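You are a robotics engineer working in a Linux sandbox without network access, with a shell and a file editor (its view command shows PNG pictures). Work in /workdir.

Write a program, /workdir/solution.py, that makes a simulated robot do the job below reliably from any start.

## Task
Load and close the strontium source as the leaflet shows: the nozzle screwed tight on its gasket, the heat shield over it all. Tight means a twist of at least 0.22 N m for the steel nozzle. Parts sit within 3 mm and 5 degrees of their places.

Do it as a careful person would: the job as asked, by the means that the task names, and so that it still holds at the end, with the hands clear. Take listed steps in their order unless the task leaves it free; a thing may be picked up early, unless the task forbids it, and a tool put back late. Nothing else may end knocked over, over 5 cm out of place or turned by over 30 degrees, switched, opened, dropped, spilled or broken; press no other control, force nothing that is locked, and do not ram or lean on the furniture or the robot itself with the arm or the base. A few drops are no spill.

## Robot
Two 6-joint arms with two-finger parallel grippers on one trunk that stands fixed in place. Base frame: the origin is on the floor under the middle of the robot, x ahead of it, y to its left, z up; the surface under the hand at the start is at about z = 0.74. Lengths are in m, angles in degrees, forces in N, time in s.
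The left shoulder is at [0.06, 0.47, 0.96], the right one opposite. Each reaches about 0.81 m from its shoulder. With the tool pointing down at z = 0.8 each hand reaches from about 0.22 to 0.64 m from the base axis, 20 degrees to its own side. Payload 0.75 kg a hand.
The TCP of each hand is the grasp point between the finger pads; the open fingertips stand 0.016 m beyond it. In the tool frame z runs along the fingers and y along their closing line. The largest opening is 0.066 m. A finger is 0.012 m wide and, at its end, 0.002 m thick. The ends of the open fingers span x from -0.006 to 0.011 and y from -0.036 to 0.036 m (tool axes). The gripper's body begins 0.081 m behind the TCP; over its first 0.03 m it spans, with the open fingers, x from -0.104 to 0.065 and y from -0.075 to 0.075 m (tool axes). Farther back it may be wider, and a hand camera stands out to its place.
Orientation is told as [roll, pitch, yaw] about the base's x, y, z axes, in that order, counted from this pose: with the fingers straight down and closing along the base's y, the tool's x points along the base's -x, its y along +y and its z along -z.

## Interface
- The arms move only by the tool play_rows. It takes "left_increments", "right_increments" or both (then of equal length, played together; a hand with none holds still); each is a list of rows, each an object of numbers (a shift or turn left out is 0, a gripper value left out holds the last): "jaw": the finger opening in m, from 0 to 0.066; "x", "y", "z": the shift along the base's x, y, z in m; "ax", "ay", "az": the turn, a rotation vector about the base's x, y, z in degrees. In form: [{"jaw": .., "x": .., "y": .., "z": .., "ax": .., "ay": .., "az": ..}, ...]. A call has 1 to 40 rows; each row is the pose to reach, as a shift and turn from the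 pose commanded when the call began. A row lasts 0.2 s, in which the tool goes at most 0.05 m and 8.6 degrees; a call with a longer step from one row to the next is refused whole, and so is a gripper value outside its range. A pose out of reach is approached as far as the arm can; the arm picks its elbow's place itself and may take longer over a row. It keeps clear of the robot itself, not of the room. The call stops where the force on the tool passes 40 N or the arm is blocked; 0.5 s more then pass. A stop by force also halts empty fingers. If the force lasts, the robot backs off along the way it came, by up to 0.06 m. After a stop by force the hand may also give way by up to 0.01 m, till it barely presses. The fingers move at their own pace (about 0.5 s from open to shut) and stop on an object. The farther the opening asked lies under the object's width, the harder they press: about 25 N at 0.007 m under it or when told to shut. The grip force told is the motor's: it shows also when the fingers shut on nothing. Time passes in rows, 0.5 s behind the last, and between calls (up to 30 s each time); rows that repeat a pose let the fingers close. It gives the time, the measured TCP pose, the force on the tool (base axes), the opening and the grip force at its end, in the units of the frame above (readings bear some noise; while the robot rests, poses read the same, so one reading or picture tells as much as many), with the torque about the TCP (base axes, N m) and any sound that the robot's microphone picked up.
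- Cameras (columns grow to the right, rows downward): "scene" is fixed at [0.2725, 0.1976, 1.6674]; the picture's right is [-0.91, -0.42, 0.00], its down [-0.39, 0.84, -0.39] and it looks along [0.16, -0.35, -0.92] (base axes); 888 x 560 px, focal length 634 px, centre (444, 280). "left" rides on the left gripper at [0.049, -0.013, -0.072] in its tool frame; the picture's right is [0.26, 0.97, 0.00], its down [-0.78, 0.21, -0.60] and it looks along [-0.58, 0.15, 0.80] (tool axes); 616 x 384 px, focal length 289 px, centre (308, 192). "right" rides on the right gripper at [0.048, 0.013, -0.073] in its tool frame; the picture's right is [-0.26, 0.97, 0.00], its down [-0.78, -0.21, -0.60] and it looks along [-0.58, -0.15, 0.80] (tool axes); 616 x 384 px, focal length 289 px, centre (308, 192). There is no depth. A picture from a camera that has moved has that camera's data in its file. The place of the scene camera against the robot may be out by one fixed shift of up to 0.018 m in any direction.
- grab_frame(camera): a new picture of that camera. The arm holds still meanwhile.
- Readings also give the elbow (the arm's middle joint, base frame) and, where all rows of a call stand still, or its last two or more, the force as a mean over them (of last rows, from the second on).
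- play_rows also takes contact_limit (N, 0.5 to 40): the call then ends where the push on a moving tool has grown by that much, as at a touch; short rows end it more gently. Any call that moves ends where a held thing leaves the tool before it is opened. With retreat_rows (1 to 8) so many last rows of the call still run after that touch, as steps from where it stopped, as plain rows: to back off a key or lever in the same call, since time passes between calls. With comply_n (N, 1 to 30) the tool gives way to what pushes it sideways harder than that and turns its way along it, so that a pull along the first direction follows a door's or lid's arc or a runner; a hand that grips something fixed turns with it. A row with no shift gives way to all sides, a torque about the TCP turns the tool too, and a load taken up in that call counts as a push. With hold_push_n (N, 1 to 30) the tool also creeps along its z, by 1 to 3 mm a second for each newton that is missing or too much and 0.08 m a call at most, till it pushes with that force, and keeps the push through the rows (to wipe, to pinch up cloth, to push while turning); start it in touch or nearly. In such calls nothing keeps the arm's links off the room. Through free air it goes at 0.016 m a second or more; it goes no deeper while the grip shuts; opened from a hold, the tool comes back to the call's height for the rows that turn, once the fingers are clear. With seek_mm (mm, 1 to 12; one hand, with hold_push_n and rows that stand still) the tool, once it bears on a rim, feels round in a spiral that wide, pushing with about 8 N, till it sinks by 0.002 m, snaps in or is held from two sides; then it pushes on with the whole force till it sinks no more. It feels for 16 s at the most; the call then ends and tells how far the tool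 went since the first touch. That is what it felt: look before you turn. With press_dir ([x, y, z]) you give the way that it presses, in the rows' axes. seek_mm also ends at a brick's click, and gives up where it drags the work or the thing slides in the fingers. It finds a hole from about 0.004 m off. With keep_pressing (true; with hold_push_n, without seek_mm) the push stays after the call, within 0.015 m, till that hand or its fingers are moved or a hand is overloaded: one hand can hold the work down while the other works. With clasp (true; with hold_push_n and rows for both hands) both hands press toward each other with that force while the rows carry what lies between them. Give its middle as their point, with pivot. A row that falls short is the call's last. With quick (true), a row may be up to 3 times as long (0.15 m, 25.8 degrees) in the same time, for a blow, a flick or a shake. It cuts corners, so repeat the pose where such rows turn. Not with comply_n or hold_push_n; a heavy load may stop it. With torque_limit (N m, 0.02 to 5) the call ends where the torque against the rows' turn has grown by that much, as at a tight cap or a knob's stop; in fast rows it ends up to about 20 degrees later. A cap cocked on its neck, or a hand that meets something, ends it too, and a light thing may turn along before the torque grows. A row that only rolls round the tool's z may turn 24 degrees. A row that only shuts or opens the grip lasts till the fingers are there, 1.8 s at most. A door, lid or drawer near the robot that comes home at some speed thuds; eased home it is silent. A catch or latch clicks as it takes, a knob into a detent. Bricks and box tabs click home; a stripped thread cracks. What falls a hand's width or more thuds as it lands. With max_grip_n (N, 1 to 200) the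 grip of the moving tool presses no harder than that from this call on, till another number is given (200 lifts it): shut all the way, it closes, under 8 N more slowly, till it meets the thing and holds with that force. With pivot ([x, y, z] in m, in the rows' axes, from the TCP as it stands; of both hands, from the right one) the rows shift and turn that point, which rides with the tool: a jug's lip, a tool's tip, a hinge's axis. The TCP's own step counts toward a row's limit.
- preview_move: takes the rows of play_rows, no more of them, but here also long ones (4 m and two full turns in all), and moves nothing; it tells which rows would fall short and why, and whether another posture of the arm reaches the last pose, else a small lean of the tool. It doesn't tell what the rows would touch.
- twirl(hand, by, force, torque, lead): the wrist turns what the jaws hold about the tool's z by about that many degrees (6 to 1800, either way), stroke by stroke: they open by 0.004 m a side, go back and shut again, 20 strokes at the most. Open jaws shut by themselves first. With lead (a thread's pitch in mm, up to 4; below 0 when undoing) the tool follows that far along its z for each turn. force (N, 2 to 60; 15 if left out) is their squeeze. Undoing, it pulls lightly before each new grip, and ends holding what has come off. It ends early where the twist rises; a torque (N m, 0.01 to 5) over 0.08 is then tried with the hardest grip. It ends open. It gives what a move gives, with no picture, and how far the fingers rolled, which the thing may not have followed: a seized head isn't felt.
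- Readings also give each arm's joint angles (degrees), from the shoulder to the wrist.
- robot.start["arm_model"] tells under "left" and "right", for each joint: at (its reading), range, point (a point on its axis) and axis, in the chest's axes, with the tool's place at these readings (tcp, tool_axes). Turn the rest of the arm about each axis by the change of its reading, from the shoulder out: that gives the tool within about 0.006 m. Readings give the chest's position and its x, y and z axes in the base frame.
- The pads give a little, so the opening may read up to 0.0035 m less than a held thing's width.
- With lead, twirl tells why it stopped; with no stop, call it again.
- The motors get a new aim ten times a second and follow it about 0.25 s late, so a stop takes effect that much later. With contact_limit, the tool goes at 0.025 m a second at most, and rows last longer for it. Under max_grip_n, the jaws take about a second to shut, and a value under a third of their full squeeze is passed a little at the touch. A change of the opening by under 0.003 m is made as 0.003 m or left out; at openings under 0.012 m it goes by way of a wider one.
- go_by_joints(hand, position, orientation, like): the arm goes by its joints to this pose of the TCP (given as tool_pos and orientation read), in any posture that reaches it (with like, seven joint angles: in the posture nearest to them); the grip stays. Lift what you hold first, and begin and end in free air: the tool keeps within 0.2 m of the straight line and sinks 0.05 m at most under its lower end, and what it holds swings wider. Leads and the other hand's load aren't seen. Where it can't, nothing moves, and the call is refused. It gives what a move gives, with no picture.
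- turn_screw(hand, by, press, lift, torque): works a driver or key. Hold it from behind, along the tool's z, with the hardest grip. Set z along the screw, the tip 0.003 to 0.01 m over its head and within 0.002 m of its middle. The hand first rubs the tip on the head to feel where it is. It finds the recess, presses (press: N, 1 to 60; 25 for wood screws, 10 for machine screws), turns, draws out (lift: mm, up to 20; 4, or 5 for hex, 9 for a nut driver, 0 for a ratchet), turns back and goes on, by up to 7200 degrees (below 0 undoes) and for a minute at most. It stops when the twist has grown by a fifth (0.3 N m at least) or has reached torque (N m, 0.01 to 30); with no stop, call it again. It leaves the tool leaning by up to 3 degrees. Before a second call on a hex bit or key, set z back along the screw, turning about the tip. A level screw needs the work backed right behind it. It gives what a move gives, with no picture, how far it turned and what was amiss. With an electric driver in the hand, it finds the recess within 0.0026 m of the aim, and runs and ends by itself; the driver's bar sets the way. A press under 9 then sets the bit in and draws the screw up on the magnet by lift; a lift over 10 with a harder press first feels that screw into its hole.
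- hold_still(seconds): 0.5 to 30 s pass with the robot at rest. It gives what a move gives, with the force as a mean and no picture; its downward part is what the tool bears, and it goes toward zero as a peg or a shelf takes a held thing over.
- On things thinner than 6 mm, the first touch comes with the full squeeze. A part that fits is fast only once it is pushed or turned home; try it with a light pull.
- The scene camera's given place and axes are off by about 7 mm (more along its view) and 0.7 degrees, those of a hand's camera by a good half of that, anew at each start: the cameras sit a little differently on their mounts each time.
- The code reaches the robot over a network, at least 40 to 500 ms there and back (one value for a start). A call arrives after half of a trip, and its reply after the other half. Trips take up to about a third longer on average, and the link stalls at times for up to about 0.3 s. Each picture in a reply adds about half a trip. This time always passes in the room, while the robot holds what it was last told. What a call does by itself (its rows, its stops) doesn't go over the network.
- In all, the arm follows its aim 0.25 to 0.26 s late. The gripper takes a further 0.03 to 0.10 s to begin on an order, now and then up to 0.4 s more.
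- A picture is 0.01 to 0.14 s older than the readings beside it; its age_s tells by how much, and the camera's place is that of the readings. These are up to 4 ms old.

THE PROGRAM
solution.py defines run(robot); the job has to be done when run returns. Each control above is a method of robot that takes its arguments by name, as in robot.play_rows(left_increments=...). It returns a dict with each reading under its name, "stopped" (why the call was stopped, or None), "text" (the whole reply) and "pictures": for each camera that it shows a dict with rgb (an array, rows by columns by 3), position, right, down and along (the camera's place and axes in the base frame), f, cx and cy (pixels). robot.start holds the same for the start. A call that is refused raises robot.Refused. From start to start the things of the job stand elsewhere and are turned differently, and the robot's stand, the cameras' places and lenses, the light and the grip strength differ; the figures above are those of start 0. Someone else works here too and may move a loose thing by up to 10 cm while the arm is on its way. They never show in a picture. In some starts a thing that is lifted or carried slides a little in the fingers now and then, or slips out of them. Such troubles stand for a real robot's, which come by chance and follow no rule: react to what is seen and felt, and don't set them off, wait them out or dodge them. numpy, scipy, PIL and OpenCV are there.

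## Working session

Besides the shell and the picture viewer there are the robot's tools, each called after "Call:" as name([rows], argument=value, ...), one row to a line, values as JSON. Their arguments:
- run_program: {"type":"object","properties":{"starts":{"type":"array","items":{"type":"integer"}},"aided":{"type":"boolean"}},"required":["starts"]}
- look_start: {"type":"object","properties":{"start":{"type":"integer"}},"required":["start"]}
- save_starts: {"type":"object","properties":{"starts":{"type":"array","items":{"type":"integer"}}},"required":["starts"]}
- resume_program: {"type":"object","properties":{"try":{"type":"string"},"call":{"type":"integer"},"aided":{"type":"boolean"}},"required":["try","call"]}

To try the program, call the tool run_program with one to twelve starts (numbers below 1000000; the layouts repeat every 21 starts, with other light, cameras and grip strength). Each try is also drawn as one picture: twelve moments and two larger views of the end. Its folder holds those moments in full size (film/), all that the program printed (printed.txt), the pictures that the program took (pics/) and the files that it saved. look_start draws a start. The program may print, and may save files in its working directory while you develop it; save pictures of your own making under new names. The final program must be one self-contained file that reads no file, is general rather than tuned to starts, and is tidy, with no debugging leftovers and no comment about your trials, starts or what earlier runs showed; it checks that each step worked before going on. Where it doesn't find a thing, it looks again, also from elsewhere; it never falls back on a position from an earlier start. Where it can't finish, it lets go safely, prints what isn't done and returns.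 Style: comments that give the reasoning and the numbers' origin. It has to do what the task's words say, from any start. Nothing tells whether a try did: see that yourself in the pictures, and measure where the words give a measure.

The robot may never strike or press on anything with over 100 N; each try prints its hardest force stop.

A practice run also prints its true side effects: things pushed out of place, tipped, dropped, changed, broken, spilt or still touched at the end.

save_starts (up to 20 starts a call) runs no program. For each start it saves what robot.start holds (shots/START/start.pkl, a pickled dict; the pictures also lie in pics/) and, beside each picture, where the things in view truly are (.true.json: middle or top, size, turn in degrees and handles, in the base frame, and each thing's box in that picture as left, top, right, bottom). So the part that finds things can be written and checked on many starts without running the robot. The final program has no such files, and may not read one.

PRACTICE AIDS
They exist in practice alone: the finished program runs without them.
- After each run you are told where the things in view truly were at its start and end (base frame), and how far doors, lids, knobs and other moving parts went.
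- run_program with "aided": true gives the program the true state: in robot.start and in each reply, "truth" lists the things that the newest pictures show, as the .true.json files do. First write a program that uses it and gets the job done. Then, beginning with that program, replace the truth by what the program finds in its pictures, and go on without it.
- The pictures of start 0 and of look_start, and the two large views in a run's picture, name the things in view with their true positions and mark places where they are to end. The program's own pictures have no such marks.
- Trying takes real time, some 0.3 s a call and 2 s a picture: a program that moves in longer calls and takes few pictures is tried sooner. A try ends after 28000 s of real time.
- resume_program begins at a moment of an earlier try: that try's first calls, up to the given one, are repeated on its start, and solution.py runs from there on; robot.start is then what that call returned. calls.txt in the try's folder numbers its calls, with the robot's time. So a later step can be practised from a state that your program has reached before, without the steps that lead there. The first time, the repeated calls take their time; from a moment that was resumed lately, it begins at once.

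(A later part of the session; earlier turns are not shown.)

```bash
cd /workdir; cat src/g_plan.py; cat src/z_main.py src/z_cru.py
```

```text
# The fingers open by this much more than a part's width to take it, and to let it go.
TAKING_ROOM, LEAVING_ROOM = 14 * MM, 7 * MM
# The hand comes and goes along its fingers by this much, and lifts a part by as much.
BACK_OFF = 45 * MM
# A screwing stroke, which lies evenly about the line from the shoulder.
STROKE = 90 * DEG


class Seat:
    """Where a part goes. Heights are those of its lower end: where the close fit begins (gate),
    and where it clears all that stands round the seat (clear)."""

    def __init__(self, pose, gate, clear):
        self.pose, self.place, self.gate, self.clear = pose, pose[:3, 3], gate, clear

    def at(self, height):
        return np.r_[self.place[:2], height]


def backed(tool, by=BACK_OFF):
    return shifted(tool, -by * tool[:3, 2])


def alike(hold, other):
    """Whether a plan that was made for one hold also serves for the other."""
    return near(invert(hold), invert(other), 7 * MM, 8 * DEG)


def outward(arm, place):
    return bearing(place - SHOULDER[arm.name])


def awkwardness(arm, tools):
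    """What it costs to bring the tool to these poses: about 1 for a posture that is just comfortable."""
    costs = []
    for tool in tools:
        joints = arm.joints_for(tool)
        if ease(joints) < 1 * DEG:
            return np.inf
        costs.append((max(0, 25 * DEG - ease(joints)) / (10 * DEG)) ** 2 + (joints[3] / (70 * DEG)) ** 2 + (joints[5] / (90 * DEG)) ** 2)
    return max(costs)


def tightness(arm, clearance, states):
    """What it costs that the hand comes near to things in these states (tool pose, opening)."""
    least = min(clearance(arm_balls(arm, arm.joints_for(tool), width)) for tool, width in states)
    return np.inf if least < 0 else (max(0, 6 * MM - least) / (2.5 * MM)) ** 2


def disfavour(room, index):
    """After each setback, another third of the options is favoured, and more strongly."""
    return min(room.retries, 3) * ((index + room.retries) % 3 > 0)


def cheapest(options, extra):
    """The least (cost, option), where each (cost, option) gets an extra cost that is slow to work out."""
    best = (np.inf, None)
    for cost, option in sorted(options, key=lambda pair: pair[0]):
        if cost >= best[0]:
            break
        best = min(best, (cost + extra(option), option), key=lambda pair: pair[0])
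    return best


def spun_tools(pose, hold):
    """The tool's poses all round a part's axis."""
    return [pose @ frame(axes=about_z(spin)) @ invert(hold) for spin in np.arange(0, 360, 7.5) * DEG]


def plan_taking(room, arm, part, hold):
    """The (cost, tool pose) for taking a part from where it rests."""
    clearance, width = room.checker(), part.width(hold) + TAKING_ROOM
    tools = spun_tools(part.pose, hold)
    # Fingers that do not close level bring the lower one down on the mat.
    options = [(awkwardness(arm, [tool, backed(tool), shifted(tool, BACK_OFF * UP)]) + (tool[2, 1] / 0.3) ** 2
                + disfavour(room, index // 4), tool) for index, tool in enumerate(tools)]
    return cheapest(options, lambda tool: tightness(arm, clearance, [(tool, width), (backed(tool, 0.02), width), (backed(tool), OPEN)]))


def plan_seating(room, arm, part, hold, seat):
    """The (cost, tool pose) for letting a part go at its seat, or a little over it where the fingers have no room."""
    clearance, options = room.checker(but=part), []
    for tool in spun_tools(seat.pose, hold):
        cost = awkwardness(arm, [tool, shifted(tool, (seat.clear + 0.025 - seat.place[2]) * UP), backed(tool)])
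        options += [(cost + (drop / (5 * MM)) ** 2, shifted(tool, drop * UP)) for drop in np.array([0, 2, 4, 6, 9, 12, 16]) * MM
                    if drop <= max(seat.gate - seat.place[2] - 4 * MM, 4 * MM)]
    widths = [part.width(hold), part.width(hold) + LEAVING_ROOM]
    return cheapest(options, lambda tool: tightness(arm, clearance, itertools.product([tool, backed(tool, 0.02)], widths)))


def plan_hold(room, part, seat=None):
    """The (cost, (arm, hold)) that serves best where the part rests and, if one is given, at its seat."""
    def cost_of(option):
        arm, hold = option
        cost = plan_taking(room, arm, part, hold)[0]
        return cost + plan_seating(room, arm, part, hold, seat)[0] if seat and np.isfinite(cost) else cost

    # At a lean of 15 degrees the hand's own camera sees both the part's lower end and its seat.
    # A part that is only to be put elsewhere is best taken from straight above.
    wished = 15 * DEG if seat else tilt_of(part.pose)
    holds = [(((lean - wished) / (25 * DEG)) ** 2, part.hold(lean)) for lean in np.arange(-90, 136, 7.5) * DEG]
    holds += [] if seat else [(4, hold) for hold in part.spare_holds()]
    return cheapest([(cost, (arm, hold)) for arm in room.arms for cost, hold in holds], cost_of)


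def in_the_way(room, part, seat, others):
    """The other part, if there is one, but for which this one could go straight to its seat, or else at all.
    A part that has been put aside before is moved again only if there is no other way."""
    for goal in (seat, None):
        if plan_hold(room, part, goal)[1]:
            return None
        for other in (other for other in others if not (goal and other.handled)):
            emptier = copy.copy(room)
            emptier.parts = [one for one in room.parts if one is not other]
            if plan_hold(emptier, part, goal)[1]:
                return other
    return None


def plan_grasp(room, part, seat):
    """The (arm, tool pose, hold) for taking a part, or None. If no hold serves at its seat, it must be put down on the way."""
    option = plan_hold(room, part, seat)[1] or plan_hold(room, part)[1]
    if option is None:
        return None
    arm, hold = option
    LOG('   plan', part.name, arm.name, round(np.arctan2(-hold[0, 2], -hold[2, 2]) / DEG))
    return arm, plan_taking(room, arm, part, hold)[1], hold


def plan_resting(room, arm, seats):
    """The tool's pose for putting its part on a free spot of the mat. seats: by part, that of this part and of
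    any that it makes way for; they should all be easy to reach afterwards."""
    part, options = arm.part, []
    posts = np.vstack([room.posts(), [*room.source[:2, 3], 0.075, 0]])
    for index, (reach, azimuth) in enumerate(itertools.product(np.arange(0.3, 0.67, 0.04), np.arange(0, 85, 6) * DEG)):
        azimuth *= -SIDE[arm.name]
        place = np.r_[(SHOULDER[arm.name] + reach * level(azimuth))[:2], TABLE]
        space = min(room.over_leaflet(place), *(norm(posts[:, :2] - place[:2]) - posts[:, 2]))
        # If it cannot be stood up, it lies with its lower end away from the arm: leaning outward, the hand can right it.
        for pose, extent in ((frame(place), part.radius), (shifted(part.lying(azimuth + np.pi), place), part.length / 2)):
            if room.on_mat(place, extent + 0.03) and space > extent + 0.035:
                cost, tool = plan_seating(room, arm, part, arm.hold, Seat(pose, pose[2, 3], pose[2, 3] + 0.02))
                # Within 0.1 m of another thing, a tall part would be in the hand's way.
                crowding = max(extent + 0.1 - space, 0) / 0.02 * part.length / 0.1
                options.append((cost + crowding ** 2 + disfavour(room, index), tool))

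    def onward(tool):
        later, rested, total = copy.copy(room), copy.copy(part), 0
        rested.pose, later.parts = tool @ arm.hold, room.parts + [rested]
        for one, seat in seats.items():
            one = rested if one is part else one
            cost = plan_hold(later, one, seat)[0]
            # A detour over the mat is worse than any straight way, and a part that cannot be taken worse still.
            total += cost if cost < 50 else min(50 + plan_hold(later, one)[0], 150)
        return total

    tool = cheapest(sorted(options, key=lambda option: option[0])[:8], onward)[1]
    if tool is None:
        raise Trouble("there is no place to put the %s down" % part.name)
    return tool


def plan_turning(room, pinch):
    """The arm and the tool's pose that begin a screwing stroke: as upright as the arm reaches with ease."""
    for lean, arm in itertools.product(np.arange(0, 41, 1) * DEG, sorted(room.arms, key=lambda arm: norm(pinch - SHOULDER[arm.name]))):
        tool = frame(pinch, tool_axes(outward(arm, pinch) + STROKE / 2, lean)) @ frame(-PINCH)
        # At an elbow under 50 degrees the hand's height is erratic, and friction alone reads as 25 N at the tool.
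        # A leaning hand rises and sinks in each stroke, though, so the two are traded off.
        if arm.joints_for(tool)[2] > 58 * DEG - 0.8 * lean and ease(arm.joints_for(backed(tool))) > 0:
            return arm, tool
    raise Trouble("no hand can turn the nozzle")


def swivelled(arm, axis, facing):
    """The joints that keep the pinch on an upright axis while the hand faces another way.

    Shoulder and elbow, which stick and jump, stay as they are. So the wrist keeps to its circle round the
    waist, where that meets the line through the axis along the facing, and the hand leans to reach the axis.
    """
    shoulder, wrist = SHOULDER[arm.name], carry(arm.pose, -HAND * UP)
    along, aside = (about_z(-facing) @ (axis - shoulder))[:2]
    short = along - np.sqrt(norm((wrist - shoulder)[:2]) ** 2 - aside ** 2)
    axes = tool_axes(facing, np.arcsin((short + PINCH[0]) / (HAND + PINCH[2])))
    return arm.joints_for(frame(np.r_[axis[:2], wrist[2]] - short * level(facing) + HAND * axes[:, 2], axes))


def run(robot):
    job = Job(robot)
    try:
        job.begin()
        for part in (*job.heaters, job.crucible, job.slug):
            job.install(part)
        job.seal()
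        job.install(job.shield)
    except Trouble as trouble:
        print("Giving up: %s." % trouble)
    job.leave()


def run(robot):
    job = Job(robot)
    try:
        job.begin()
        job.install(job.crucible)
    except Trouble as trouble:
        print("Giving up: %s." % trouble)
    job.leave()

_pick=Job.pick_up
def _pick_up(self,part,arm,tool,hold):
    if not hasattr(self,'_drops'):
        rng=np.random.default_rng(int(abs(sum(self.robot.start['left_joint angles'])*1000+self.robot.start['pictures']['scene']['position'][0]*1e5)))
        self._drops=[rng.uniform(.15,.6),0]
    _pick(self,part,arm,tool,hold)
    T=[t for c in _CALLS[-3:] for t in c[2].get('truth',[]) if 'crucible' in t['name']]
    LOG('PICKED', 'believed tilt %d'%(tilt_of(arm.pose@hold)/DEG))
    if part.name=='crucible' and self._drops:
        mode=self._drops.pop(0);seat=self.seat_of(part);t=plan_seating(self.room,arm,part,hold,seat)[1]
        path=mode and t is not None and self.room.route(arm,arm.joints_for(shifted(t,(seat.clear+.025-(t@hold)[2,3])*UP)))
        if path:
            k=max(1,int(len(path)*mode));arm.follow(path[:k],rest=0)
            with suppress(Trouble): arm.follow(path[k:k+4] or path[-1:],jaw=arm.width+.012,rest=0)
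        LOG('DROP',part.name,mode,(arm.pose@hold)[:3,3])
        arm.set_jaw(arm.width+0.006)
        raise Trouble('staged drop of the '+part.name)
Job.pick_up=_pick_up
```

```bash
cd /workdir; sed -n 1,260p src/e_parts.py
```

```text
# ------------------------------------------------------------------- parts

# The point between the finger pads that is laid on a part's axis: their middle, 4 mm behind the tips.
PINCH = np.array([4.4, 0, 11]) * MM
# The value of max_grip_n that lifts the limit. Nozzle, shield and gasket get it; the slim parts need only 15 N.
FULL_GRIP = 200
# How far the height and tilt of a part at rest may be off (one sigma): when it is level, and when it may lean on something.
LEVEL, LEANING = (1.2 * MM, 0.3 * DEG), (3 * MM, 8 * DEG)


class Part:
    """A turned part. Its frame lies in the middle of the end that goes down, with z along its axis.

    sections: (from, to, radius, colour) in mm, measured in calibrated close-ups.
    rings: further circles on its ends, as (height, radius).
    hold: (height, width) of the place where the fingers take it.
    rest: how it is laid out for the job, as (height over the mat, whether it lies).
    """

    least_score = 0.4                            # of a close fit: a part gets 0.47 or more, other things less

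    def __init__(self, name, sections, rings, hold, rest=(0, False)):
        self.name = name
        self.sections = [(low * MM, high * MM, radius * MM, colour) for low, high, radius, colour in sections]
        self.rings = np.array(rings).reshape(-1, 2) * MM
        self.grip_height, self.grip_width = np.array(hold) * MM
        self.length = self.sections[-1][1]
        self.barrel, self.off_axis = self.length, 0      # how far apart its end faces are, and where they are pinched
        self.radius = max(section[2] for section in self.sections)
        self.key = max(self.sections, key=lambda section: section[2])     # the stoutest section
        # The colour that must not be round it: most parts have the mat there, gasket and slug their black stands.
        self.apart = self.key[3] if self.key[3] in ("copper", "olive") else "bare"
        self.grip_force = FULL_GRIP if self.radius > 12 * MM else 15
        self.rests = {rest}                      # all the ways in which it may be resting
        self.unevenness = LEVEL
        self.pose = None                         # where it was last seen at rest
        self.score = 0                           # how well the scene camera made it out there
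        self.not_at = []                         # places where a close look did not find it
        self.handled = None                      # (scene picture, its middle, its extent) before the fingers were at it

    def handle(self, scene):
        self.handled = (scene.rgb, self.middle(self.pose), self.radius + self.length / 2)
        self.unsettle()

    def unsettle(self):
        """Once the fingers have been at it, or it is missing, it may also stand or lie anywhere on the mat."""
        self.rests, self.not_at = self.rests | {(0, False), (0, self.length > self.radius)}, []

    def dismiss(self):
        """Something else was taken for it, or it has been moved: it is to be looked for elsewhere."""
        self.not_at.append(self.middle(self.pose))
        self.pose = None

    def middle(self, pose):
        """The middle of the stoutest section."""
        return carry(pose, (self.key[0] + self.key[1]) / 2 * UP)

    def attitudes(self, lying):
        """The poses in which it stands or lies at the origin."""
        return [self.lying(azimuth) for azimuth in np.arange(0, 360, 15) * DEG] if lying else [np.eye(4)]

    def lying(self, azimuth):
        """Its pose when it lies at the origin with its upper end toward the azimuth."""
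        return frame(self.radius * UP, about_z(azimuth) @ about_y(np.pi / 2)) @ frame(-self.middle(np.eye(4)))

    def hold(self, lean):
        """Its pose in the tool frame when the fingers take it at this lean from its axis."""
        return invert(frame(self.grip_height * UP, tool_axes(0, lean)) @ frame(-PINCH))

    def spare_holds(self):
        """Further holds, which only serve to get it out of a tight place where it lies:
        elsewhere along its barrel, or by the barrel's end faces."""
        holds = [self.hold(lean) @ frame((self.grip_height - height) * UP) for lean in np.arange(-135, 136, 15) * DEG
                 for height in np.linspace(max(0.7 * self.radius, 5 * MM), self.barrel - 5 * MM, 4)]
        holds += [invert(frame([self.off_axis, 0, self.barrel / 2], about_y(-np.pi / 2) @ about_z(roll)) @ frame(-PINCH))
                  for roll in (-np.pi / 2, np.pi / 2)]
        return [hold for hold in holds if tilt_of(self.pose) > 45 * DEG and self.width(hold) < OPEN - 10 * MM]

    def width(self, hold):
        """The fingers' opening at this hold; their pads reach 5 mm to either side of the pinch."""
        if abs(hold[1, 2]) > 0.7:
            return self.barrel
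        height = carry(invert(hold), PINCH)[2]
        return 2 * min(self.sections, key=lambda section: (max(section[0] - height, height - section[1], 5 * MM), -section[2]))[2]

    def hides(self, points, eye):
        return np.any([behind(points, eye, radius - 0.1 * MM, low + 0.05 * MM, high - 0.05 * MM)
                       for low, high, radius, _ in self.sections], axis=0)

    def shape(self, eye):
        rows = [circle(height * UP, radius, 20) for height, radius in self.rings]
        for low, high, radius, colour in self.sections:
            change = WARM if colour in ("red", "copper") else ANY
            count = int(np.clip(radius / (0.35 * MM), 10, 50))
            rows += [circle(low * UP, radius, count), circle(high * UP, radius, count, change),
                     flanks(eye, radius, low, high, int(np.clip((high - low) / (2 * MM), 1, 20)), change)]
        rows = np.vstack(rows)
        return rows[~self.hides(rows[:, :3], eye)]

    def shape_at(self, pose):
        """Its shape, with what is known of the ground behind it at this pose."""
        return self.shape

    def paint(self, eye, pixel):
        """Groups of points (points, colour, weight) that should show a colour, or with a weight below 0 should not."""
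        groups, (_, _, _, main) = [], self.key
        for low, high, radius, colour in self.sections:
            side = np.vstack([circle((low + (high - low) * share) * UP, radius, 12) for share in (0.2, 0.5, 0.8)])
            points = [side[(unit(eye - side[:, :3]) * side[:, 6:9]).sum(1) > 0.3, :3]]
            for height in (low, high):
                inner = max([ring for at, ring in self.rings if at == height], default=0.4 * radius)
                points.append(circle(height * UP, (inner + radius) / 2, 12)[:, :3])
            points = np.vstack(points)
            points = points[~self.hides(points, eye)]
            if len(points) > 3:
                groups.append((points, colour, 1.0 if colour == main else 0.3))
        rows = self.shape(eye)[::2]
        sight = unit(rows[:, :3] - eye)
        points = rows[:, :3] + unit(np.cross(sight, np.cross(rows[:, 6:9], sight))) * max(3 * pixel, 0.25 * self.radius)
        points = points[~self.hides(2 * points - eye, eye)]
        total = sum(weight for _, _, weight in groups)
        groups = [(points, colour, weight / total) for points, colour, weight in groups] + [(points, self.apart, -1.5)]
        # Only the brass tip tells the nozzle's two ends apart: it must show at one, and not at the other.
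        for low, high, radius, colour in self.sections:
            if colour == "brass":
                for weight, heights in ((1, np.linspace(low, high, 3)), (-1, self.key[1] - np.linspace(low, high, 3) + 1 * MM)):
                    points = np.vstack([circle(height * UP, 0.6 * radius, 6)[:, :3] for height in heights])
                    shown = ~behind(points, eye, self.key[2], *self.key[:2])
                    groups.append((points[shown], colour, 0.7 * weight * shown.mean()))
        return groups

    def candidates(self, view, centre, reach, lying, allowed):
        """Places on the level of the centre, within its reach, where the part may stand or lie."""
        low, high, radius, colour = self.key
        lift = (radius if lying else max(high - radius, (low + high) / 2)) * UP
        return [place - lift for place in spots(view, (colour, self.apart), radius, centre + lift, reach, allowed)]

    def credit(self, views, pose):
        """How far a fit of its outline at this pose is to be believed."""
        return 1

    def right_way(self, view, pose):
        """Its fitted pose, turned end for end if the view shows that it is so."""
        return pose

    def snagged(self):
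        """Its attitudes when it sticks on the way into its seat."""
        return [np.eye(4)]

    def balls(self):
        """Balls (place, radius) that fill the part."""
        return np.array([[0, 0, height, radius] for low, high, radius, _ in self.sections
                         for height in np.linspace(min(low + radius, (low + high) / 2), max(high - radius, (low + high) / 2), 3)])

    def posts(self):
        """Upright cylinders (x, y, radius, top) that cover the part where it stands or lies."""
        if self.pose[2, 2] > 0.9:
            return [[*self.pose[:2, 3], radius, self.pose[2, 3] + high] for _, high, radius, _ in self.sections]
        return [[*carry(self.pose, ball[:3])[:2], ball[3], carry(self.pose, ball[:3])[2] + ball[3]] for ball in self.balls()]


class Crucible(Part):
    """Its outline is the same both ways round; only the bore tells its ends apart."""

    mouth = UP                                   # the way that its open end points, or None while that is not known

    def right_way(self, view, pose):
        upper = (view.eye - self.middle(pose)) @ pose[:3, 2] > 0
        rim, *inside = (carry(pose, circle(upper * self.length * UP, radius * MM, 24)[:, :3]) for radius in (7.5, 4.8, 3.5, 2))
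        if self.mouth is None and abs(unit(view.eye - rim.mean(0)) @ pose[:3, 2]) > 0.4 and view.shows(rim).all():
            rim, inside = (np.log(view.sample(view.project(points)).mean(-1) + 4) for points in (rim, np.vstack(inside)))
            # On this log scale the bore differs from the rim by 0.3 or more, the closed end's middle by about 0.05.
            is_open = np.percentile(np.abs(inside - np.median(rim)), 85) > 0.17
            self.mouth = pose[:3, 2] * (1 if is_open == upper else -1)
        return pose if self.mouth is None or self.mouth @ pose[:3, 2] > 0 else pose @ frame(self.length * UP, about_x(np.pi))


class Slug(Part):
    """It stands in a hole of the loading block, so it may also land on top of that."""

    def unsettle(self):
        super().unsettle()
        self.rests |= {(BLOCK[2], False), (BLOCK[2], True)}

    def shape_at(self, pose):
        """Where it lies on the mat, its dull flanks merge with its shadow; only the change to green shows them."""
        def on_mat(eye):
            rows = self.shape(eye)
            rows[np.abs(rows[:, 5]) > 0.9, 9:] = GREY
            return rows

        return on_mat if tilt_of(pose) > 45 * DEG and pose[2, 3] < TABLE + BLOCK[2] / 2 else self.shape

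    def credit(self, views, pose):
        """Its ends are alike, so it is taken to lie the same way round from one look to the next."""
        return float(self.pose is None or pose[:3, 2] @ self.pose[:3, 2] > -0.5)


class Nozzle(Part):
    """It lies on its side, so a neighbour may leave no room for a finger beside its middle."""

    def __init__(self, *arguments):
        super().__init__(*arguments)
        # The barrel ends at the brass tip, and fingers on its end faces have to stay 5 mm short of that.
        self.barrel, self.off_axis = self.sections[-1][0], 13.5 * MM

    def hold(self, lean):
        """Heavy and stout as it is, the fingertips reach 3 mm farther past its widest."""
        return shifted(super().hold(lean), -3 * MM * UP)


class Shield(Part):
    """Its polished wall mirrors the mat, so it is told by its outline, its bright lid and its dark bore and mouth."""

    def paint(self, eye, pixel):
        (wall, _, _), *_, (around, _, _) = super().paint(eye, pixel)
        mouth = np.vstack([circle((0, 0, 0), radius * MM, 14)[:, :3] for radius in (22, 32)])
        lid, bore = mouth + self.key[1] * UP, circle(self.length * UP, 4 * MM, 6)[:, :3]
        end = [(mouth, "black", 0.7)] if eye[2] < 0 else [(lid[~self.hides(lid, eye)], "steel", 0.4), (bore, "black", 0.3)]
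        return [(wall, "steel", 0.3), (around, "bare", -0.7)] + end

    def candidates(self, view, centre, reach, lying, allowed):
        if lying:
            return super().candidates(view, centre, reach, lying, allowed)
        grain, found = view.grain(2.0), []
        for tile in grid(reach, 0.08) + centre:  # within a tile it looks much the same
            shifts = grid(0.06, 5 * MM)
            shifts = shifts[(np.abs(shifts) < 0.042).all(1) & allowed(tile + shifts + self.key[1] * UP)]
            if len(shifts):
                scores = likeness(view, self, frame(tile), shifts) + 2 * edge_scores(view, self.shape, frame(tile), shifts, grain)
                found.append(np.c_[tile + shifts, scores])
        found = np.vstack(found + [np.r_[centre, -np.inf]])
        return found[peaks(found[:, :3], found[:, 3], 0.04, 6), :3]


class Ring(Part):
    """A flat ring. Its edges are rounded, so only its outer and inner silhouettes are sharp."""

    least_score = 0.55                           # it gets over 0.65, but other round things up to 0.5

    def handle(self, scene):
        """Light as it is, it may come to lean on the foot of its peg."""
        super().handle(scene)
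        self.unevenness = LEANING

    def shape(self, eye):
        rows = []
        for radius, side in ((self.radius, 1), (self.rings[0, 1], -1)):
            wall = circle((0, 0, 0), radius, 40)
            wall[:, 6:9] *= side
            facing = ((eye - wall[:, :3]) * wall[:, 6:9]).sum(1) > 0
            wall[:, 2] = np.where(facing == (eye[2] > 0), 0, self.length)
            rows.append(wall)
        return np.vstack(rows)

    def credit(self, views, pose):
        """The steel neck has the same outline, so a pose counts only as far as copper shows there.
        Glare tells nothing either way."""
```

```bash
cd /workdir; grep -n -v "truth\|anchor" runs/029_start144/log.txt | cut -c1-170 | sed -n 25,120p; cat tmp/crop.py
```

```text
25:[15] left fingers 0.99 [ 0.08 -0.01  0.01]
26:[15] left source 0.84 [ 1.16 -0.64  0.18 -0.32  0.1   0.03]
27:[15]       route left [0, np.int32(1)] lack 0.0
28:[15]       visit left dist 0.180 lean 35 [-26.  24.  96. -41.  34.  56.]
29:[15]       route left [0, np.int32(1)] lack 0.0
30:[17] left fingers 0.96 [0.01 0.01 0.  ]
31:[17] left source 0.87 [-0.67 -1.29 -0.42 -0.55  0.12 -0.19]
32:[17]       route left [0, np.int32(1)] lack 0.0
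33:[17]       visit left dist 0.160 lean 30 [-44.  30.  86.  23.  43. -43.]
34:[17]       route left [0, np.int32(1)] lack 0.0
35:[19] left fingers 0.98 [-0.   -0.03  0.04]
36:[19] left source 0.76 [ 0.19  1.1  -0.44  0.24 -0.21  0.09]
37:[19]       route left [0, np.int32(1)] lack 0.0
38:[19]       visit left dist 0.160 lean 5 [-35.  49.  44.  -6.  81.   5.]
39:[19]       route left [0, np.int32(1)] lack 0.0
40:[21] left fingers 0.98 [ 0.02 -0.04 -0.02]
41:[21] left source 0.79 [ 0.61  0.13  0.57 -0.2  -0.21  0.  ]
42:[21]       route left [0, np.int32(1)] lack 0.0
43:[22]       route right [0, np.int32(1)] lack 0.0
44:[22]       visit right dist 0.240 lean 30 [52. 53. 33. -0. 65.  0.]
45:[22]       route right [0, np.int32(1)] lack 0.0
46:[28] right fingers 0.93 [ 1.17  0.47 -1.21]
47:[28] right fingers 0.96 [ 0.01 -0.15  0.06]
48:[28] right fingers 0.83 [-1.18 -0.99  1.14]
49:[28] right source 0.91 [-8.72 -9.81  5.1   4.43  2.83 -4.2 ]
50:[28]       route right [0, np.int32(1)] lack 0.0
51:[28]       visit right dist 0.200 lean 35 [ 43.  56.  35.  25.  58. -45.]
52:[28]       route right [0, np.int32(1)] lack 0.0
53:[30] right fingers 0.94 [ 0.11  0.08 -0.1 ]
54:[30] right source 0.84 [-3.72  0.91 -2.62 -0.26  0.93  0.62]
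55:[30]       route right [0, np.int32(1)] lack 0.0
56:[30]       visit right dist 0.200 lean 35 [ 58.  56.  34. -18.  59.  49.]
57:[30]       route right [0, np.int32(1)] lack 0.0
58:[32] right fingers 0.95 [-0.11 -0.1   0.07]
59:[32] right source 0.86 [0.31 0.61 0.39 0.46 0.33 0.82]
60:[32]       route right [0, np.int32(1)] lack 0.0
61:[32]       visit right dist 0.180 lean 45 [ 59.  50.  54. -32.  40.  49.]
62:[32]       route right [0, np.int32(1)] lack 0.0
63:[34] right fingers 0.96 [-0.12 -0.15  0.07]
64:[34] right source 0.82 [ 0.27 -0.54  0.52  0.42  0.15  0.69]
65:[34]       route right [0, np.int32(1)] lack 0.0
66:[34]       visit right dist 0.185 lean 40 [ 41.  58.  34.  32.  56. -37.]
67:[34]       route right [0, np.int32(1)] lack 0.0
68:[36] right fingers 0.96 [ 0.08 -0.11  0.06]
69:[36] right source 0.84 [-0.68 -0.41  0.22  0.45  0.01  0.48]
70:[36]       route right [0, np.int32(1)] lack 0.0
71:[36]       visit right dist 0.185 lean 35 [51. 53. 41.  3. 50.  3.]
72:[36]       route right [0, np.int32(1)] lack 0.0
73:[38] right fingers 0.92 [ 0.08 -0.06  0.01]
74:[38] right source 0.84 [-0.27 -0.26  0.21  0.39  0.04  0.39]
75:[38]       route right [0, np.int32(1)] lack 0.0
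76:[39] cal [0.5166 0.1148 0.8133] [array([-2.36,  0.11,  0.11,  5.63,  0.9 , -5.21]), array([ 1.15, -0.2 ,  0.86, -2.84,  0.51, -3.76])]
77:[39] scene error [-7.4306 -3.2358 -0.    ]
78:[39] == crucible
79:[40]    survey shield [ 458. -140.  740.] tilt 0 score 0.77
80:[40]    survey gasket [546. -32. 758.] tilt 0 score 0.90
81:[40]    survey first heater [393. 147. 740.] tilt 0 score 0.67
82:[40]    survey second heater [411.  80. 740.] tilt 0 score 0.64
83:[40]    block 0.64 [0.5197 0.323  0.74  ]
84:[40]    survey slug [487. 276. 744.] tilt 0 score 0.63
85:[40]    survey crucible [635. 148. 740.] tilt 0 score 0.82
86:[40]    survey nozzle [333.  67. 757.] tilt 90 score 0.45
87:[40]    plan crucible left 30
88:[40]       route left [0, np.int32(1)] lack 0.0
89:[40]       visit left dist 0.168 lean 25 [-35.  61.  33.  16.  72. -56.]
90:[40]       route left [0, np.int32(1)] lack 0.0
91:[42]    sight crucible score 0.78 share 0.86 [ 1.5 -2.5 -0.5]
93:[42]    mouth [0. 0. 1.]
94:[42]    plan crucible left 30
95:[42]       route left [0, np.int32(1)] lack 0.0
96:[44]    sight crucible score 0.69 share 0.79 [-0.2  1.3 -0.2]
97:[44]      both score 0.73 share 0.81 [638.  145.6 737.8]
99:[46]    at grasp [1.2 0.3 0.5] [ 0.   0.1 -0. ]
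100:[47]    gripped 0.0172 12.7
101:[49] PICKED believed tilt 0
102:[49]       route left [0, np.int32(16), np.int32(1)] lack 0.0
103:[51] DROP crucible 0.22391627327842362 [0.5385 0.1192 0.8588]
104:[52] TROUBLE staged drop of the crucible
105:[54]       route left [0, np.int32(1)] lack 0.0
106:[56]       route left [0, np.int32(1)] lack 0.0
107:[56]       visit left dist 0.164 lean 45 [-48.  24. 101.  54.  33. -83.]
108:[56]       route left [0, np.int32(1)] lack 0.0
109:[57]       route right [0, np.int32(1)] lack 0.0
110:[57]       visit right dist 0.189 lean 54 [ 38.  48.  62.  63.  40. -77.]
111:[57]       route right [0, np.int32(1)] lack 0.0
114:[60]    inspect score 0.08 share 0.14 [ 0.4 -0.6  0.5] tilt 1.8
116:[60]    inspect score 0.19 share 0.28 [-0.2 -0.1 28.6] tilt 2.7
118:[60]       route left [0, np.int32(1)] lack 0.0
119:[60]       route left [0, np.int32(1)] lack 0.0
120:[61]       route right [0, np.int32(1)] lack 0.0
121:[63]    survey crucible [603. 136. 740.] tilt 0 score 0.63
122:[63]    plan crucible left 23
123:[63]       route left [0, np.int32(1)] lack 0.0
124:[63]       visit left dist 0.168 lean 25 [-24.  46.  63. -22.  50.  45.]
125:[63]       route left [0, np.int32(1)] lack 0.0
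126:[65]    sight crucible score 0.66 share 0.81 [ 1.4 -0.6 -0.2]
"""crops round kept fits: crop.py RUN TAG PART LO HI"""
from rp import *
ims=[]
for spec in sys.argv[2:]:
    run,tag,part,lo,hi=spec.split(':');s,c,K=runlog(run)
    for k in K:
        if k['tag']==tag and part in k['extra'][0] and int(lo)<=k['call']<=int(hi):
            J=job_at(s,c,K,k['call']);p=J.P[k['extra'][0]];v=kept_view(J,c,k);P=k['extra'][1]
            ctr=v.project(m.carry(P,p.length/2*UP));w=int(np.clip(max(p.length,2*p.radius)*1.7/m.norm(P[:3,3]-v.eye)*v.focal,60,300))
            im=cv2.getRectSubPix(np.clip(v.rgb[...,::-1],0,255).astype(np.uint8),(w,w),tuple(map(float,ctr)));im=cv2.resize(im,(300,300),interpolation=cv2.INTER_CUBIC)
            if sys.argv[1]=='1':
                for q in m.outline(v,p.shape,P)[1]: cv2.circle(im,tuple(np.round((q-ctr)*300/w+149.5).astype(int).tolist()),1,(255,0,255),-1)
            cv2.putText(im,'%s:%d'%(run[9:],k['call']),(3,14),0,.5,(0,255,255),1);ims.append(im)
sheet(ims,min(len(ims),4))
```

```bash
cd /workdir; sed -n 260,453p src/e_parts.py
```

```text
        Glare tells nothing either way."""
        points = carry(pose, circle(self.length / 2 * UP, (self.radius + self.rings[0, 1]) / 2, 48)[:, :3])
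        over = points + 3 * MM * UP              # a false fit sinks into the neck, which would hide the points themselves
        orange, dull = (sum(view.pick(view.project(points[view.shows(over)]), view.colours[colour]).sum() for view in views)
                        for colour in ("orange", "dull"))
        return min((orange + 5) / (orange + dull + 5) / 0.75, 1)

    def snagged(self):
        """Its attitudes when it may hang on the crucible's rim, which it does at up to 30 degrees."""
        return [np.eye(4)] + [frame(axes=turn(tilt * level(azimuth)))
                              for tilt in (14 * DEG, 28 * DEG) for azimuth in np.arange(0, 360, 20) * DEG]


class Plate:
    """A flat rectangle of one colour, given by its middle and half of each side."""

    def __init__(self, middle, half_width, half_length, colour, margin):
        self.middle, self.halves = np.array(middle), np.array([half_width, half_length])
        self.colour, self.margin = colour, margin

    def shape(self, eye):
        along = np.linspace(-0.9, 0.9, 14)[:, None]
        return np.vstack([edge(self.middle + side * out + along * run, unit(run), unit(side * out), ANY)
                          for out, run in (self.halves, self.halves[::-1]) for side in (-1, 1)])

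    def paint(self, eye, pixel):
        rows = self.shape(eye)
        return [(rows[:, :3] + side * self.margin * rows[:, 6:9], self.colour, weight)
                for side, weight in ((-0.6, 1.0), (1.0, -1.0))]


# The leaflet is a card tent: half its depth, half its length and its height. Its frame lies on the table
# under the ridge, with x pointing away from the robot; the lower half of its front is looked for.
LEAFLET = np.array([0.0965, 0.21, 0.265])
LEAFLET_FRONT = Plate(LEAFLET * [-0.75, 0, 0.25], LEAFLET * [0.25, 0, 0.25], LEAFLET * [0, 1, 0], "bare", 0.012)
# The loading block: half its length, half its width and its height; and where the slug stands in it.
BLOCK, SLUG_HOLE = np.array([(76, 21, 22), (57, 0, 4)]) * MM
BLOCK_TOP = Plate(BLOCK * [0, 0, 1], BLOCK * [0, 1, 0], BLOCK * [1, 0, 0], "black", 0.012)
# The gasket lies 18 mm over the table on the shoulder of its peg.
PEG, PEG_SHOULDER = Part("peg", [(0, 4.5, 24, "black"), (4.5, 18, 11.3, "black")], [], (0, 0)), 18 * MM


def likeness(view, thing, pose, shifts, grain=None):
    """For each shift of the pose, how well the picture's colours, and its edges if given, fit the thing (to 1)."""
    scores = np.zeros(len(shifts))
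    for points, colour, weight in thing.paint(carry(invert(pose), view.eye), norm(pose[:3, 3] - view.eye) / view.focal):
        if len(points):
            scores += weight * view.pick(view.project(carry(pose, points) + shifts[:, None]), view.colours[colour]).mean(1)
    return scores if grain is None else (scores + edge_scores(view, thing.shape, pose, shifts, grain)) / 2


def spots(view, colours, size, centre, reach, allowed):
    """The places, on the level of the centre, where a patch of this radius and the first colour stands out
    most from the second colour."""
    line = np.arange(-reach, reach, size / 3)
    places = np.stack(np.meshgrid(line, line, [0.0]), -1)[:, :, 0] + centre
    inner, outer = (view.pick(view.project(places), view.colours[colour]).astype(np.float32) for colour in colours)
    contrast = (cv2.GaussianBlur((inner + outer) / 2, (0, 0), 1.8) - cv2.GaussianBlur(outer, (0, 0), 5)).ravel()
    places = places.reshape(-1, 3)
    kept = np.flatnonzero((contrast > 0.03) & (norm(places - centre) < reach))
    kept = [index for batch in np.array_split(kept, len(kept) // 5000 + 1) for index in batch[allowed(places[batch])]]
    return places[kept][peaks(places[kept], contrast[kept], 1.5 * size, 16)] if kept else []


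def best_match(view, thing, poses, reach, grain):
    """The best (score, pose) of a thing within a level shift of one of these poses."""
    found = []
    for pose in poses:
        shifts = grid(reach, reach / 4)
        scores = likeness(view, thing, pose, shifts)
        found.append((scores.max(), shifted(pose, shifts[scores.argmax()])))
    finer = []
    for _, pose in sorted(found, key=lambda match: -match[0])[:4]:
        shifts = grid(reach / 2, reach / 12)
        scores = likeness(view, thing, pose, shifts, grain)
        finer.append((scores.max(), shifted(pose, shifts[scores.argmax()])))
    return max(finer, key=lambda match: match[0])


def find_part(view, part, centre, reach, lying, allowed):
    """Matches (score, pose) of a part that stands or lies on the level of the centre."""
    attitudes = part.attitudes(lying)
    grain = view.grain(np.clip(0.08 * part.radius / norm(centre - view.eye) * view.focal, 1, 2.5))
    return [best_match(view, part, [shifted(pose, place) for pose in attitudes], 0.5 * part.radius + 3 * MM, grain)
            for place in part.candidates(view, centre, reach, lying, allowed)]


def best_fit(views, part, poses, shifts, spread, possible=None):
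    """The best (score, fit) of a part in close views, starting from these poses and shifts.

    spread: a function that gives the covariance of a pose.
    possible: for a part at rest, a function that tells whether it can have a pose. Only such a part
    has the mat behind it, so only then do the colours count.
    The score is the mean of the likeness and the fit's share.
    """
    grains = [view.grain(2.0) for view in views]

    def likings(pose, shifts):
        """The scores by the edges alone, and by edges and colours."""
        edges = np.mean([edge_scores(view, part.shape, pose, shifts, grain) for view, grain in zip(views, grains)], axis=0)
        if not possible:
            return [edges]
        # Some lights make a stand look like its part, so the colours can only speak for a pose, not against it.
        return [edges, (edges + np.mean([np.maximum(likeness(view, part, pose, shifts), 0) for view in views], axis=0)) / 2]

    def allowed(pose):
        return not possible or possible(pose)

    def credit(pose):
        return allowed(pose) * part.credit(views, pose)

    starts = []
    for scores in np.swapaxes([likings(pose, shifts) for pose in poses], 0, 1):
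        found = [(row[index], shifted(pose, shifts[index])) for pose, row in zip(poses, scores) for index in peaks(shifts, row, 4 * MM, 4)]
        found = sorted(found, key=lambda match: -match[0] * allowed(match[1]))[:60]
        starts += [pose for _, pose in sorted(found, key=lambda match: -match[0] * credit(match[1]))[:8]]
    fits = [fit_shape(views, part.shape_at(pose), pose, spread(pose)) for pose in starts]
    # A pose that is mostly hidden must not win with the few edges that it has left.
    enough = 1 + 0.8 * np.median([sum(len(outline(view, part.shape, pose)[0]) for view in views) for pose in poses])
    scores = [(fit.share + likings(fit.pose, np.zeros((1, 3)))[-1][0]) / 2 * min(fit.count / enough, 1) * credit(fit.pose) for fit in fits]
    return max(scores), fits[np.argmax(scores)]


def fit_resting(views, room, part, place, reach):
    """The (score, fit) of a part whose middle lies within a level shift of a place, in any way that it may rest."""
    poses = [shifted(pose, [*(place - part.middle(pose))[:2], TABLE + height])
             for height, lying in part.rests for pose in part.attitudes(lying)]

    def spread(pose):
        (height, tilt), swing = part.unevenness, 8 * DEG if tilt_of(pose) > 45 * DEG else 0.1 * DEG
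        return spread_about(pose, frame(part.middle(pose)), [5 * MM, 5 * MM, height, tilt, tilt, swing])

    pixel = norm(place - views[-1].eye) / views[-1].focal
    return best_fit(views, part, poses, grid(reach, (3 if len(poses) < 5 else 5) * pixel), spread, partial(room.bears, part))


def fit_held(views, part, hold, slide, swing):
    """The (score, fit) of a part in the hand whose camera took the last view.

    Midway between the fingers, it may slide along their faces and swing about their closing line.
    """
    tool = views[-1].tool
    pinch, hold = tool @ frame(PINCH), shifted(hold, carry(hold, part.grip_height * UP) * [0, -1, 0])
    poses = [pinch @ frame(axes=about_y(angle)) @ frame(-PINCH) @ hold for angle in np.arange(-swing, swing + DEG, 3 * DEG)]
    shifts = grid(slide, 1.2 * MM)[:, [0, 2, 1]] @ tool[:3, :3].T
    sigmas = [4 * MM, 0.8 * MM, 4 * MM, 2 * DEG, 6 * DEG, 2 * DEG]
    return best_fit(views, part, poses, shifts, lambda pose: spread_about(pose, pinch, sigmas))


def fit_seated(views, part, seat, low, high):
    """The (score, fit) of a part that sticks in its seat, between these heights over its proper place."""
    middle = (low + high) / 2
    poses = [shifted(seat.pose, middle * UP) @ attitude for attitude in (part.snagged() if low > 0 else [np.eye(4)])]
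    # The fit of the flat gasket at home must keep its height, or it sinks onto the lines of the thread below.
    height = 2 * MM if low > 0 else min(2 * MM, part.length / 5)
    gate, sigmas = frame(seat.at(seat.gate)), [0.5 * MM, 0.5 * MM, height, 2 * DEG, 2 * DEG, 0.1 * DEG]
    return best_fit(views, part, poses, np.outer(np.arange(low, high + MM / 2, MM) - middle, UP),
                    lambda pose: spread_about(pose, gate, sigmas))


def find_leaflet(view, source):
    """It stands behind the source and faces the robot, give or take 30 degrees."""
    shifts, found = grid(0.24, 0.008), []
    for angle in np.arange(-30, 31, 3) * DEG:
        pose = frame([source[0, 3] + 0.28, source[1, 3], TABLE], about_z(angle))
        scores = likeness(view, LEAFLET_FRONT, pose, shifts)
        found.append((scores.max(), shifted(pose, shifts[scores.argmax()])))
    pose = max(found, key=lambda match: match[0])[1]
    return best_match(view, LEAFLET_FRONT, [pose @ frame(axes=about_z(k * DEG)) for k in (-2, -1, 0, 1, 2)], 0.012, view.grain(1.5))


def find_block(view, slug, centre, reach, allowed):
    """The loading block's (score, pose), turned so that the slug is at the end that its x axis points to."""
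    grain, turns = view.grain(1.2), [about_z(angle) for angle in np.arange(0, 180, 6) * DEG]
    matches = [best_match(view, BLOCK_TOP, [frame(place - BLOCK_TOP.middle, axes) for axes in turns], 0.035, grain)
               for place in spots(view, ("black", "bare"), 0.035, centre + BLOCK_TOP.middle, reach, allowed)]
    if not matches:
        return 0, None
    score, pose = max(matches, key=lambda match: match[0])
    score, pose = best_match(view, BLOCK_TOP, [pose @ frame(axes=about_z(k * DEG)) for k in (-3, -1, 1, 3)], 0.012, grain)
    ends = [pose, pose @ frame(axes=about_z(np.pi))]
    return score, max(ends, key=lambda end: best_match(view, slug, [end @ frame(SLUG_HOLE)], 0.008, grain)[0])


def make_parts():
    heater = [(0, 32, 3.75, "steel"), (32, 47, 6, "red")]
    return [Part("first heater", heater, [], (40, 12)),
            Part("second heater", heater, [], (40, 12)),
            Crucible("crucible", [(0, 47.3, 9, "white")], [(47.3, 6.1)], (41, 18)),
            Slug("slug", [(0, 53.2, 5.9, "olive")], [(54.2, 4.9)], (48, 12), (SLUG_HOLE[2], False)),
            Ring("gasket", [(0, 1.7, 13.25, "copper")], [(1.7, 9.55), (0, 9.55)], (1.5, 26.5), (PEG_SHOULDER, False)),
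            Nozzle("nozzle", [(0, 37, 17.5, "steel"), (39.2, 44, 4.4, "brass")], [(0, 13.6), (10.3, 17.5), (39.2, 15.6)],
                   (28, 35), (0, True)),
            Shield("shield", [(0, 92.5, 38.2, "steel"), (92.5, 115, 14, "steel")], [(115, 8.8)], (103, 28))]
```

```bash
cd /workdir; grep -v "route\|anchor\|visit" runs/029_start144/log.txt | cut -c1-200 | awk -F'[][]' '$2>=63' | head -90; cd tmp; python3 crop.py 1 029_start144:sight:crucible:85:175
```

```text
[63]    survey crucible [603. 136. 740.] tilt 0 score 0.63
[63]    plan crucible left 23
[65]    sight crucible score 0.66 share 0.81 [ 1.4 -0.6 -0.2]
[65]      truth c [0.614, 0.136, 0.764] z [0.74, 0.787] tilt 0 yaw -151.0 minus fit [9.2 0.9 0.6]
[65]    mouth [0.0027 0.0037 1.    ]
[65]    plan crucible left 23
[67]    sight crucible score 0.69 share 0.80 [ 0.1 -0.2 -0.2]
[67]      both score 0.68 share 0.81 [605.  134.7 739.4]
[67]      truth c [0.614, 0.136, 0.764] z [0.74, 0.787] tilt 0 yaw -151.0 minus fit [9.  1.1 0.9]
[69]    at grasp [-0.7  2.1  0.7] [ 0.2  0.  -0.1]
[70]    gripped 0.0168 13.2
[72] PICKED believed tilt 1
[72] DROP crucible 0 [0.6018 0.1401 0.7772]
[73] TROUBLE staged drop of the crucible
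[82]    inspect score 0.14 share 0.28 [-0.1  0.5  2.3] tilt 1.5
[82]      truth c [0.594, 0.154, 0.755] z [0.738, 0.772] tilt 74 yaw -96.0 minus fit [ 77.3  39.3 -64.2]
[82]    inspect score 0.13 share 0.23 [-0.   0.3 33.1] tilt 3.1
[82]      truth c [0.594, 0.154, 0.755] z [0.738, 0.772] tilt 74 yaw -96.0 minus fit [ 77.9  37.7 -95. ]
[85]    survey crucible [570. 154. 749.] tilt 90 score 0.32
[85]    plan crucible left 98
[87]    sight crucible score 0.41 share 0.52 [41.6 -1.2  0.3]
[87]      truth c [0.594, 0.154, 0.755] z [0.738, 0.772] tilt 74 yaw -96.0 minus fit [5.7 4.6 5.7]
[89]    sight crucible score 0.45 share 0.67 [-50.3  -1.4  -0. ]
[89]      both score 0.35 share 0.51 [609.7 152.8 748.7]
[89]      truth c [0.594, 0.154, 0.755] z [0.738, 0.772] tilt 74 yaw -96.0 minus fit [7.6 5.  6.3]
[92]    sight crucible score 0.48 share 0.67 [ 0.2 -2.4  0.5]
[92]      truth c [0.594, 0.154, 0.755] z [0.738, 0.772] tilt 74 yaw -96.0 minus fit [ 4.6 -8.1  5.8]
[95]    sight crucible score 0.35 share 0.53 [-45.3  -5.2   2. ]
[95]    mouth None
[97]    survey crucible [582. 150. 740.] tilt 0 score 0.30
[97]    plan crucible left 15
[99]    sight crucible score 0.37 share 0.55 [-16.2  -5.   10.2]
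[104]    survey crucible [594. 154. 749.] tilt 90 score 0.29
[104]    plan crucible left 112
[106]    sight crucible score 0.33 share 0.19 [-6.9  1.  -9.5]
[110]    survey crucible [278. -97. 749.] tilt 90 score 0.27
[110]    plan crucible right 60
[112]    sight crucible score 0.23 share 0.38 [ -5.  -61.4   0.1]
[116]    survey crucible [ 512. -159.  740.] tilt 0 score 0.15
[116]    plan crucible right 7
[118]    sight crucible score 0.19 share 0.28 [-10.2 -26.7   9.1]
[122]    survey crucible [754. -54. 740.] tilt 0 score 0.27
[124]    sight crucible score 0.34 share 0.54 [2.6 2.1 9.1]
[124] TROUBLE the crucible is not to be found
[131]    inspect score 0.21 share 0.33 [ 0.1 -0.9  2.4] tilt 1.2
[131]      truth c [0.594, 0.154, 0.755] z [0.738, 0.772] tilt 74 yaw -96.0 minus fit [ 77.5  39.7 -64.4]
[131]    inspect score 0.23 share 0.32 [-0.2 -0.4 30.7] tilt 4.7
[131]      truth c [0.594, 0.154, 0.755] z [0.738, 0.772] tilt 74 yaw -96.0 minus fit [ 78.1  37.8 -92.6]
[134]    survey crucible [570. 154. 749.] tilt 90 score 0.32
[134]    plan crucible left 98
[136]    sight crucible score 0.62 share 0.92 [-6.6 -0.2 11.3]
[136]      truth c [0.594, 0.154, 0.755] z [0.738, 0.772] tilt 74 yaw -96.0 minus fit [8.  0.9 1.5]
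[136]    mouth [-0.9566  0.0417  0.2883]
[136]    plan crucible left 60
[139]    sight crucible score 0.55 share 0.82 [ 1.  -1.7  2.8]
[139]      both score 0.29 share 0.42 [564.3 153.3 755. ]
[139]      truth c [0.594, 0.154, 0.755] z [0.738, 0.772] tilt 74 yaw -96.0 minus fit [6.1 0.9 1.1]
[139]    plan crucible left -75
[142]    sight crucible score 0.45 share 0.65 [-48.3   0.3   7.1]
[142]      both score 0.30 share 0.42 [608.3 151.8 747. ]
[142]      truth c [0.594, 0.154, 0.755] z [0.738, 0.772] tilt 74 yaw -96.0 minus fit [8.4 1.3 1.5]
[142]    plan crucible left 60
[145]    sight crucible score 0.58 share 0.86 [ 1.6 -1.5  2.3]
[145]      both score 0.25 share 0.31 [609.7 149.2 747.1]
[145]      truth c [0.594, 0.154, 0.755] z [0.738, 0.772] tilt 74 yaw -96.0 minus fit [7.5 4.3 3.6]
[147]    at grasp [ 1.   0.3 -1.3] [-0.2  0.   0.1]
[148]    gripped 0.0172 15.9
[150] PICKED believed tilt 80
[150]    put down [0.4189 0.2092 0.753 ] tilt 90
[159]    survey crucible [378. 234. 749.] tilt 90 score 0.57
[159]    plan crucible left 82
[161]    sight crucible score 0.76 share 0.95 [ 0.8  2.7 -1.6]
[161]      truth c [0.406, 0.224, 0.749] z [0.738, 0.76] tilt 90 yaw -119.0 minus fit [ 6.7 -1.1  1.1]
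[163]    sight crucible score 0.74 share 0.94 [0.5 0.3 0.1]
[163]      both score 0.74 share 0.94 [378.8 237.  748.1]
[163]      truth c [0.406, 0.224, 0.749] z [0.738, 0.76] tilt 90 yaw -119.0 minus fit [ 6.7 -1.1  0.6]
[166]    sight crucible score 0.79 share 0.93 [ 38.5 -22.   -0.8]
[166]      both score 0.59 share 0.66 [378.7 236.9 748. ]
[166]      truth c [0.406, 0.224, 0.749] z [0.738, 0.76] tilt 90 yaw -119.0 minus fit [ 6.8 -1.1  0.7]
[166]    mouth [ 0.8666 -0.4989  0.0109]
[166]    plan crucible left 82
[169]    sight crucible score 0.87 share 0.97 [ 40.5 -23.7   0.6]
[169]      both score 0.64 share 0.69 [378.6 236.9 748.2]
[169]      truth c [0.406, 0.224, 0.749] z [0.738, 0.76] tilt 90 yaw -119.0 minus fit [ 6.9 -1.1  0.6]
[171]    at grasp [-1.1  0.3 -0.1] [-0.2 -0.   0.2]
[172]    gripped 0.0172 13.2
[174] PICKED believed tilt 90
[178]    held score 0.61 share 0.78 n 103 moved [ 0.52 -0.25  1.92] [ 0.2 -4.2 -0.5] force [ 2. -3.  3.]
[178]      truth c [0.524, 0.117, 0.878] z [0.854, 0.902] tilt 175 yaw -13.0 minus fit [7.8 0.8 1. ]
[181]    held score 0.61 share 0.75 n 115 moved [ 0.01 -0.03 -0.09] [0.  0.2 0. ] force [-5.7  7.1  3.2]
```

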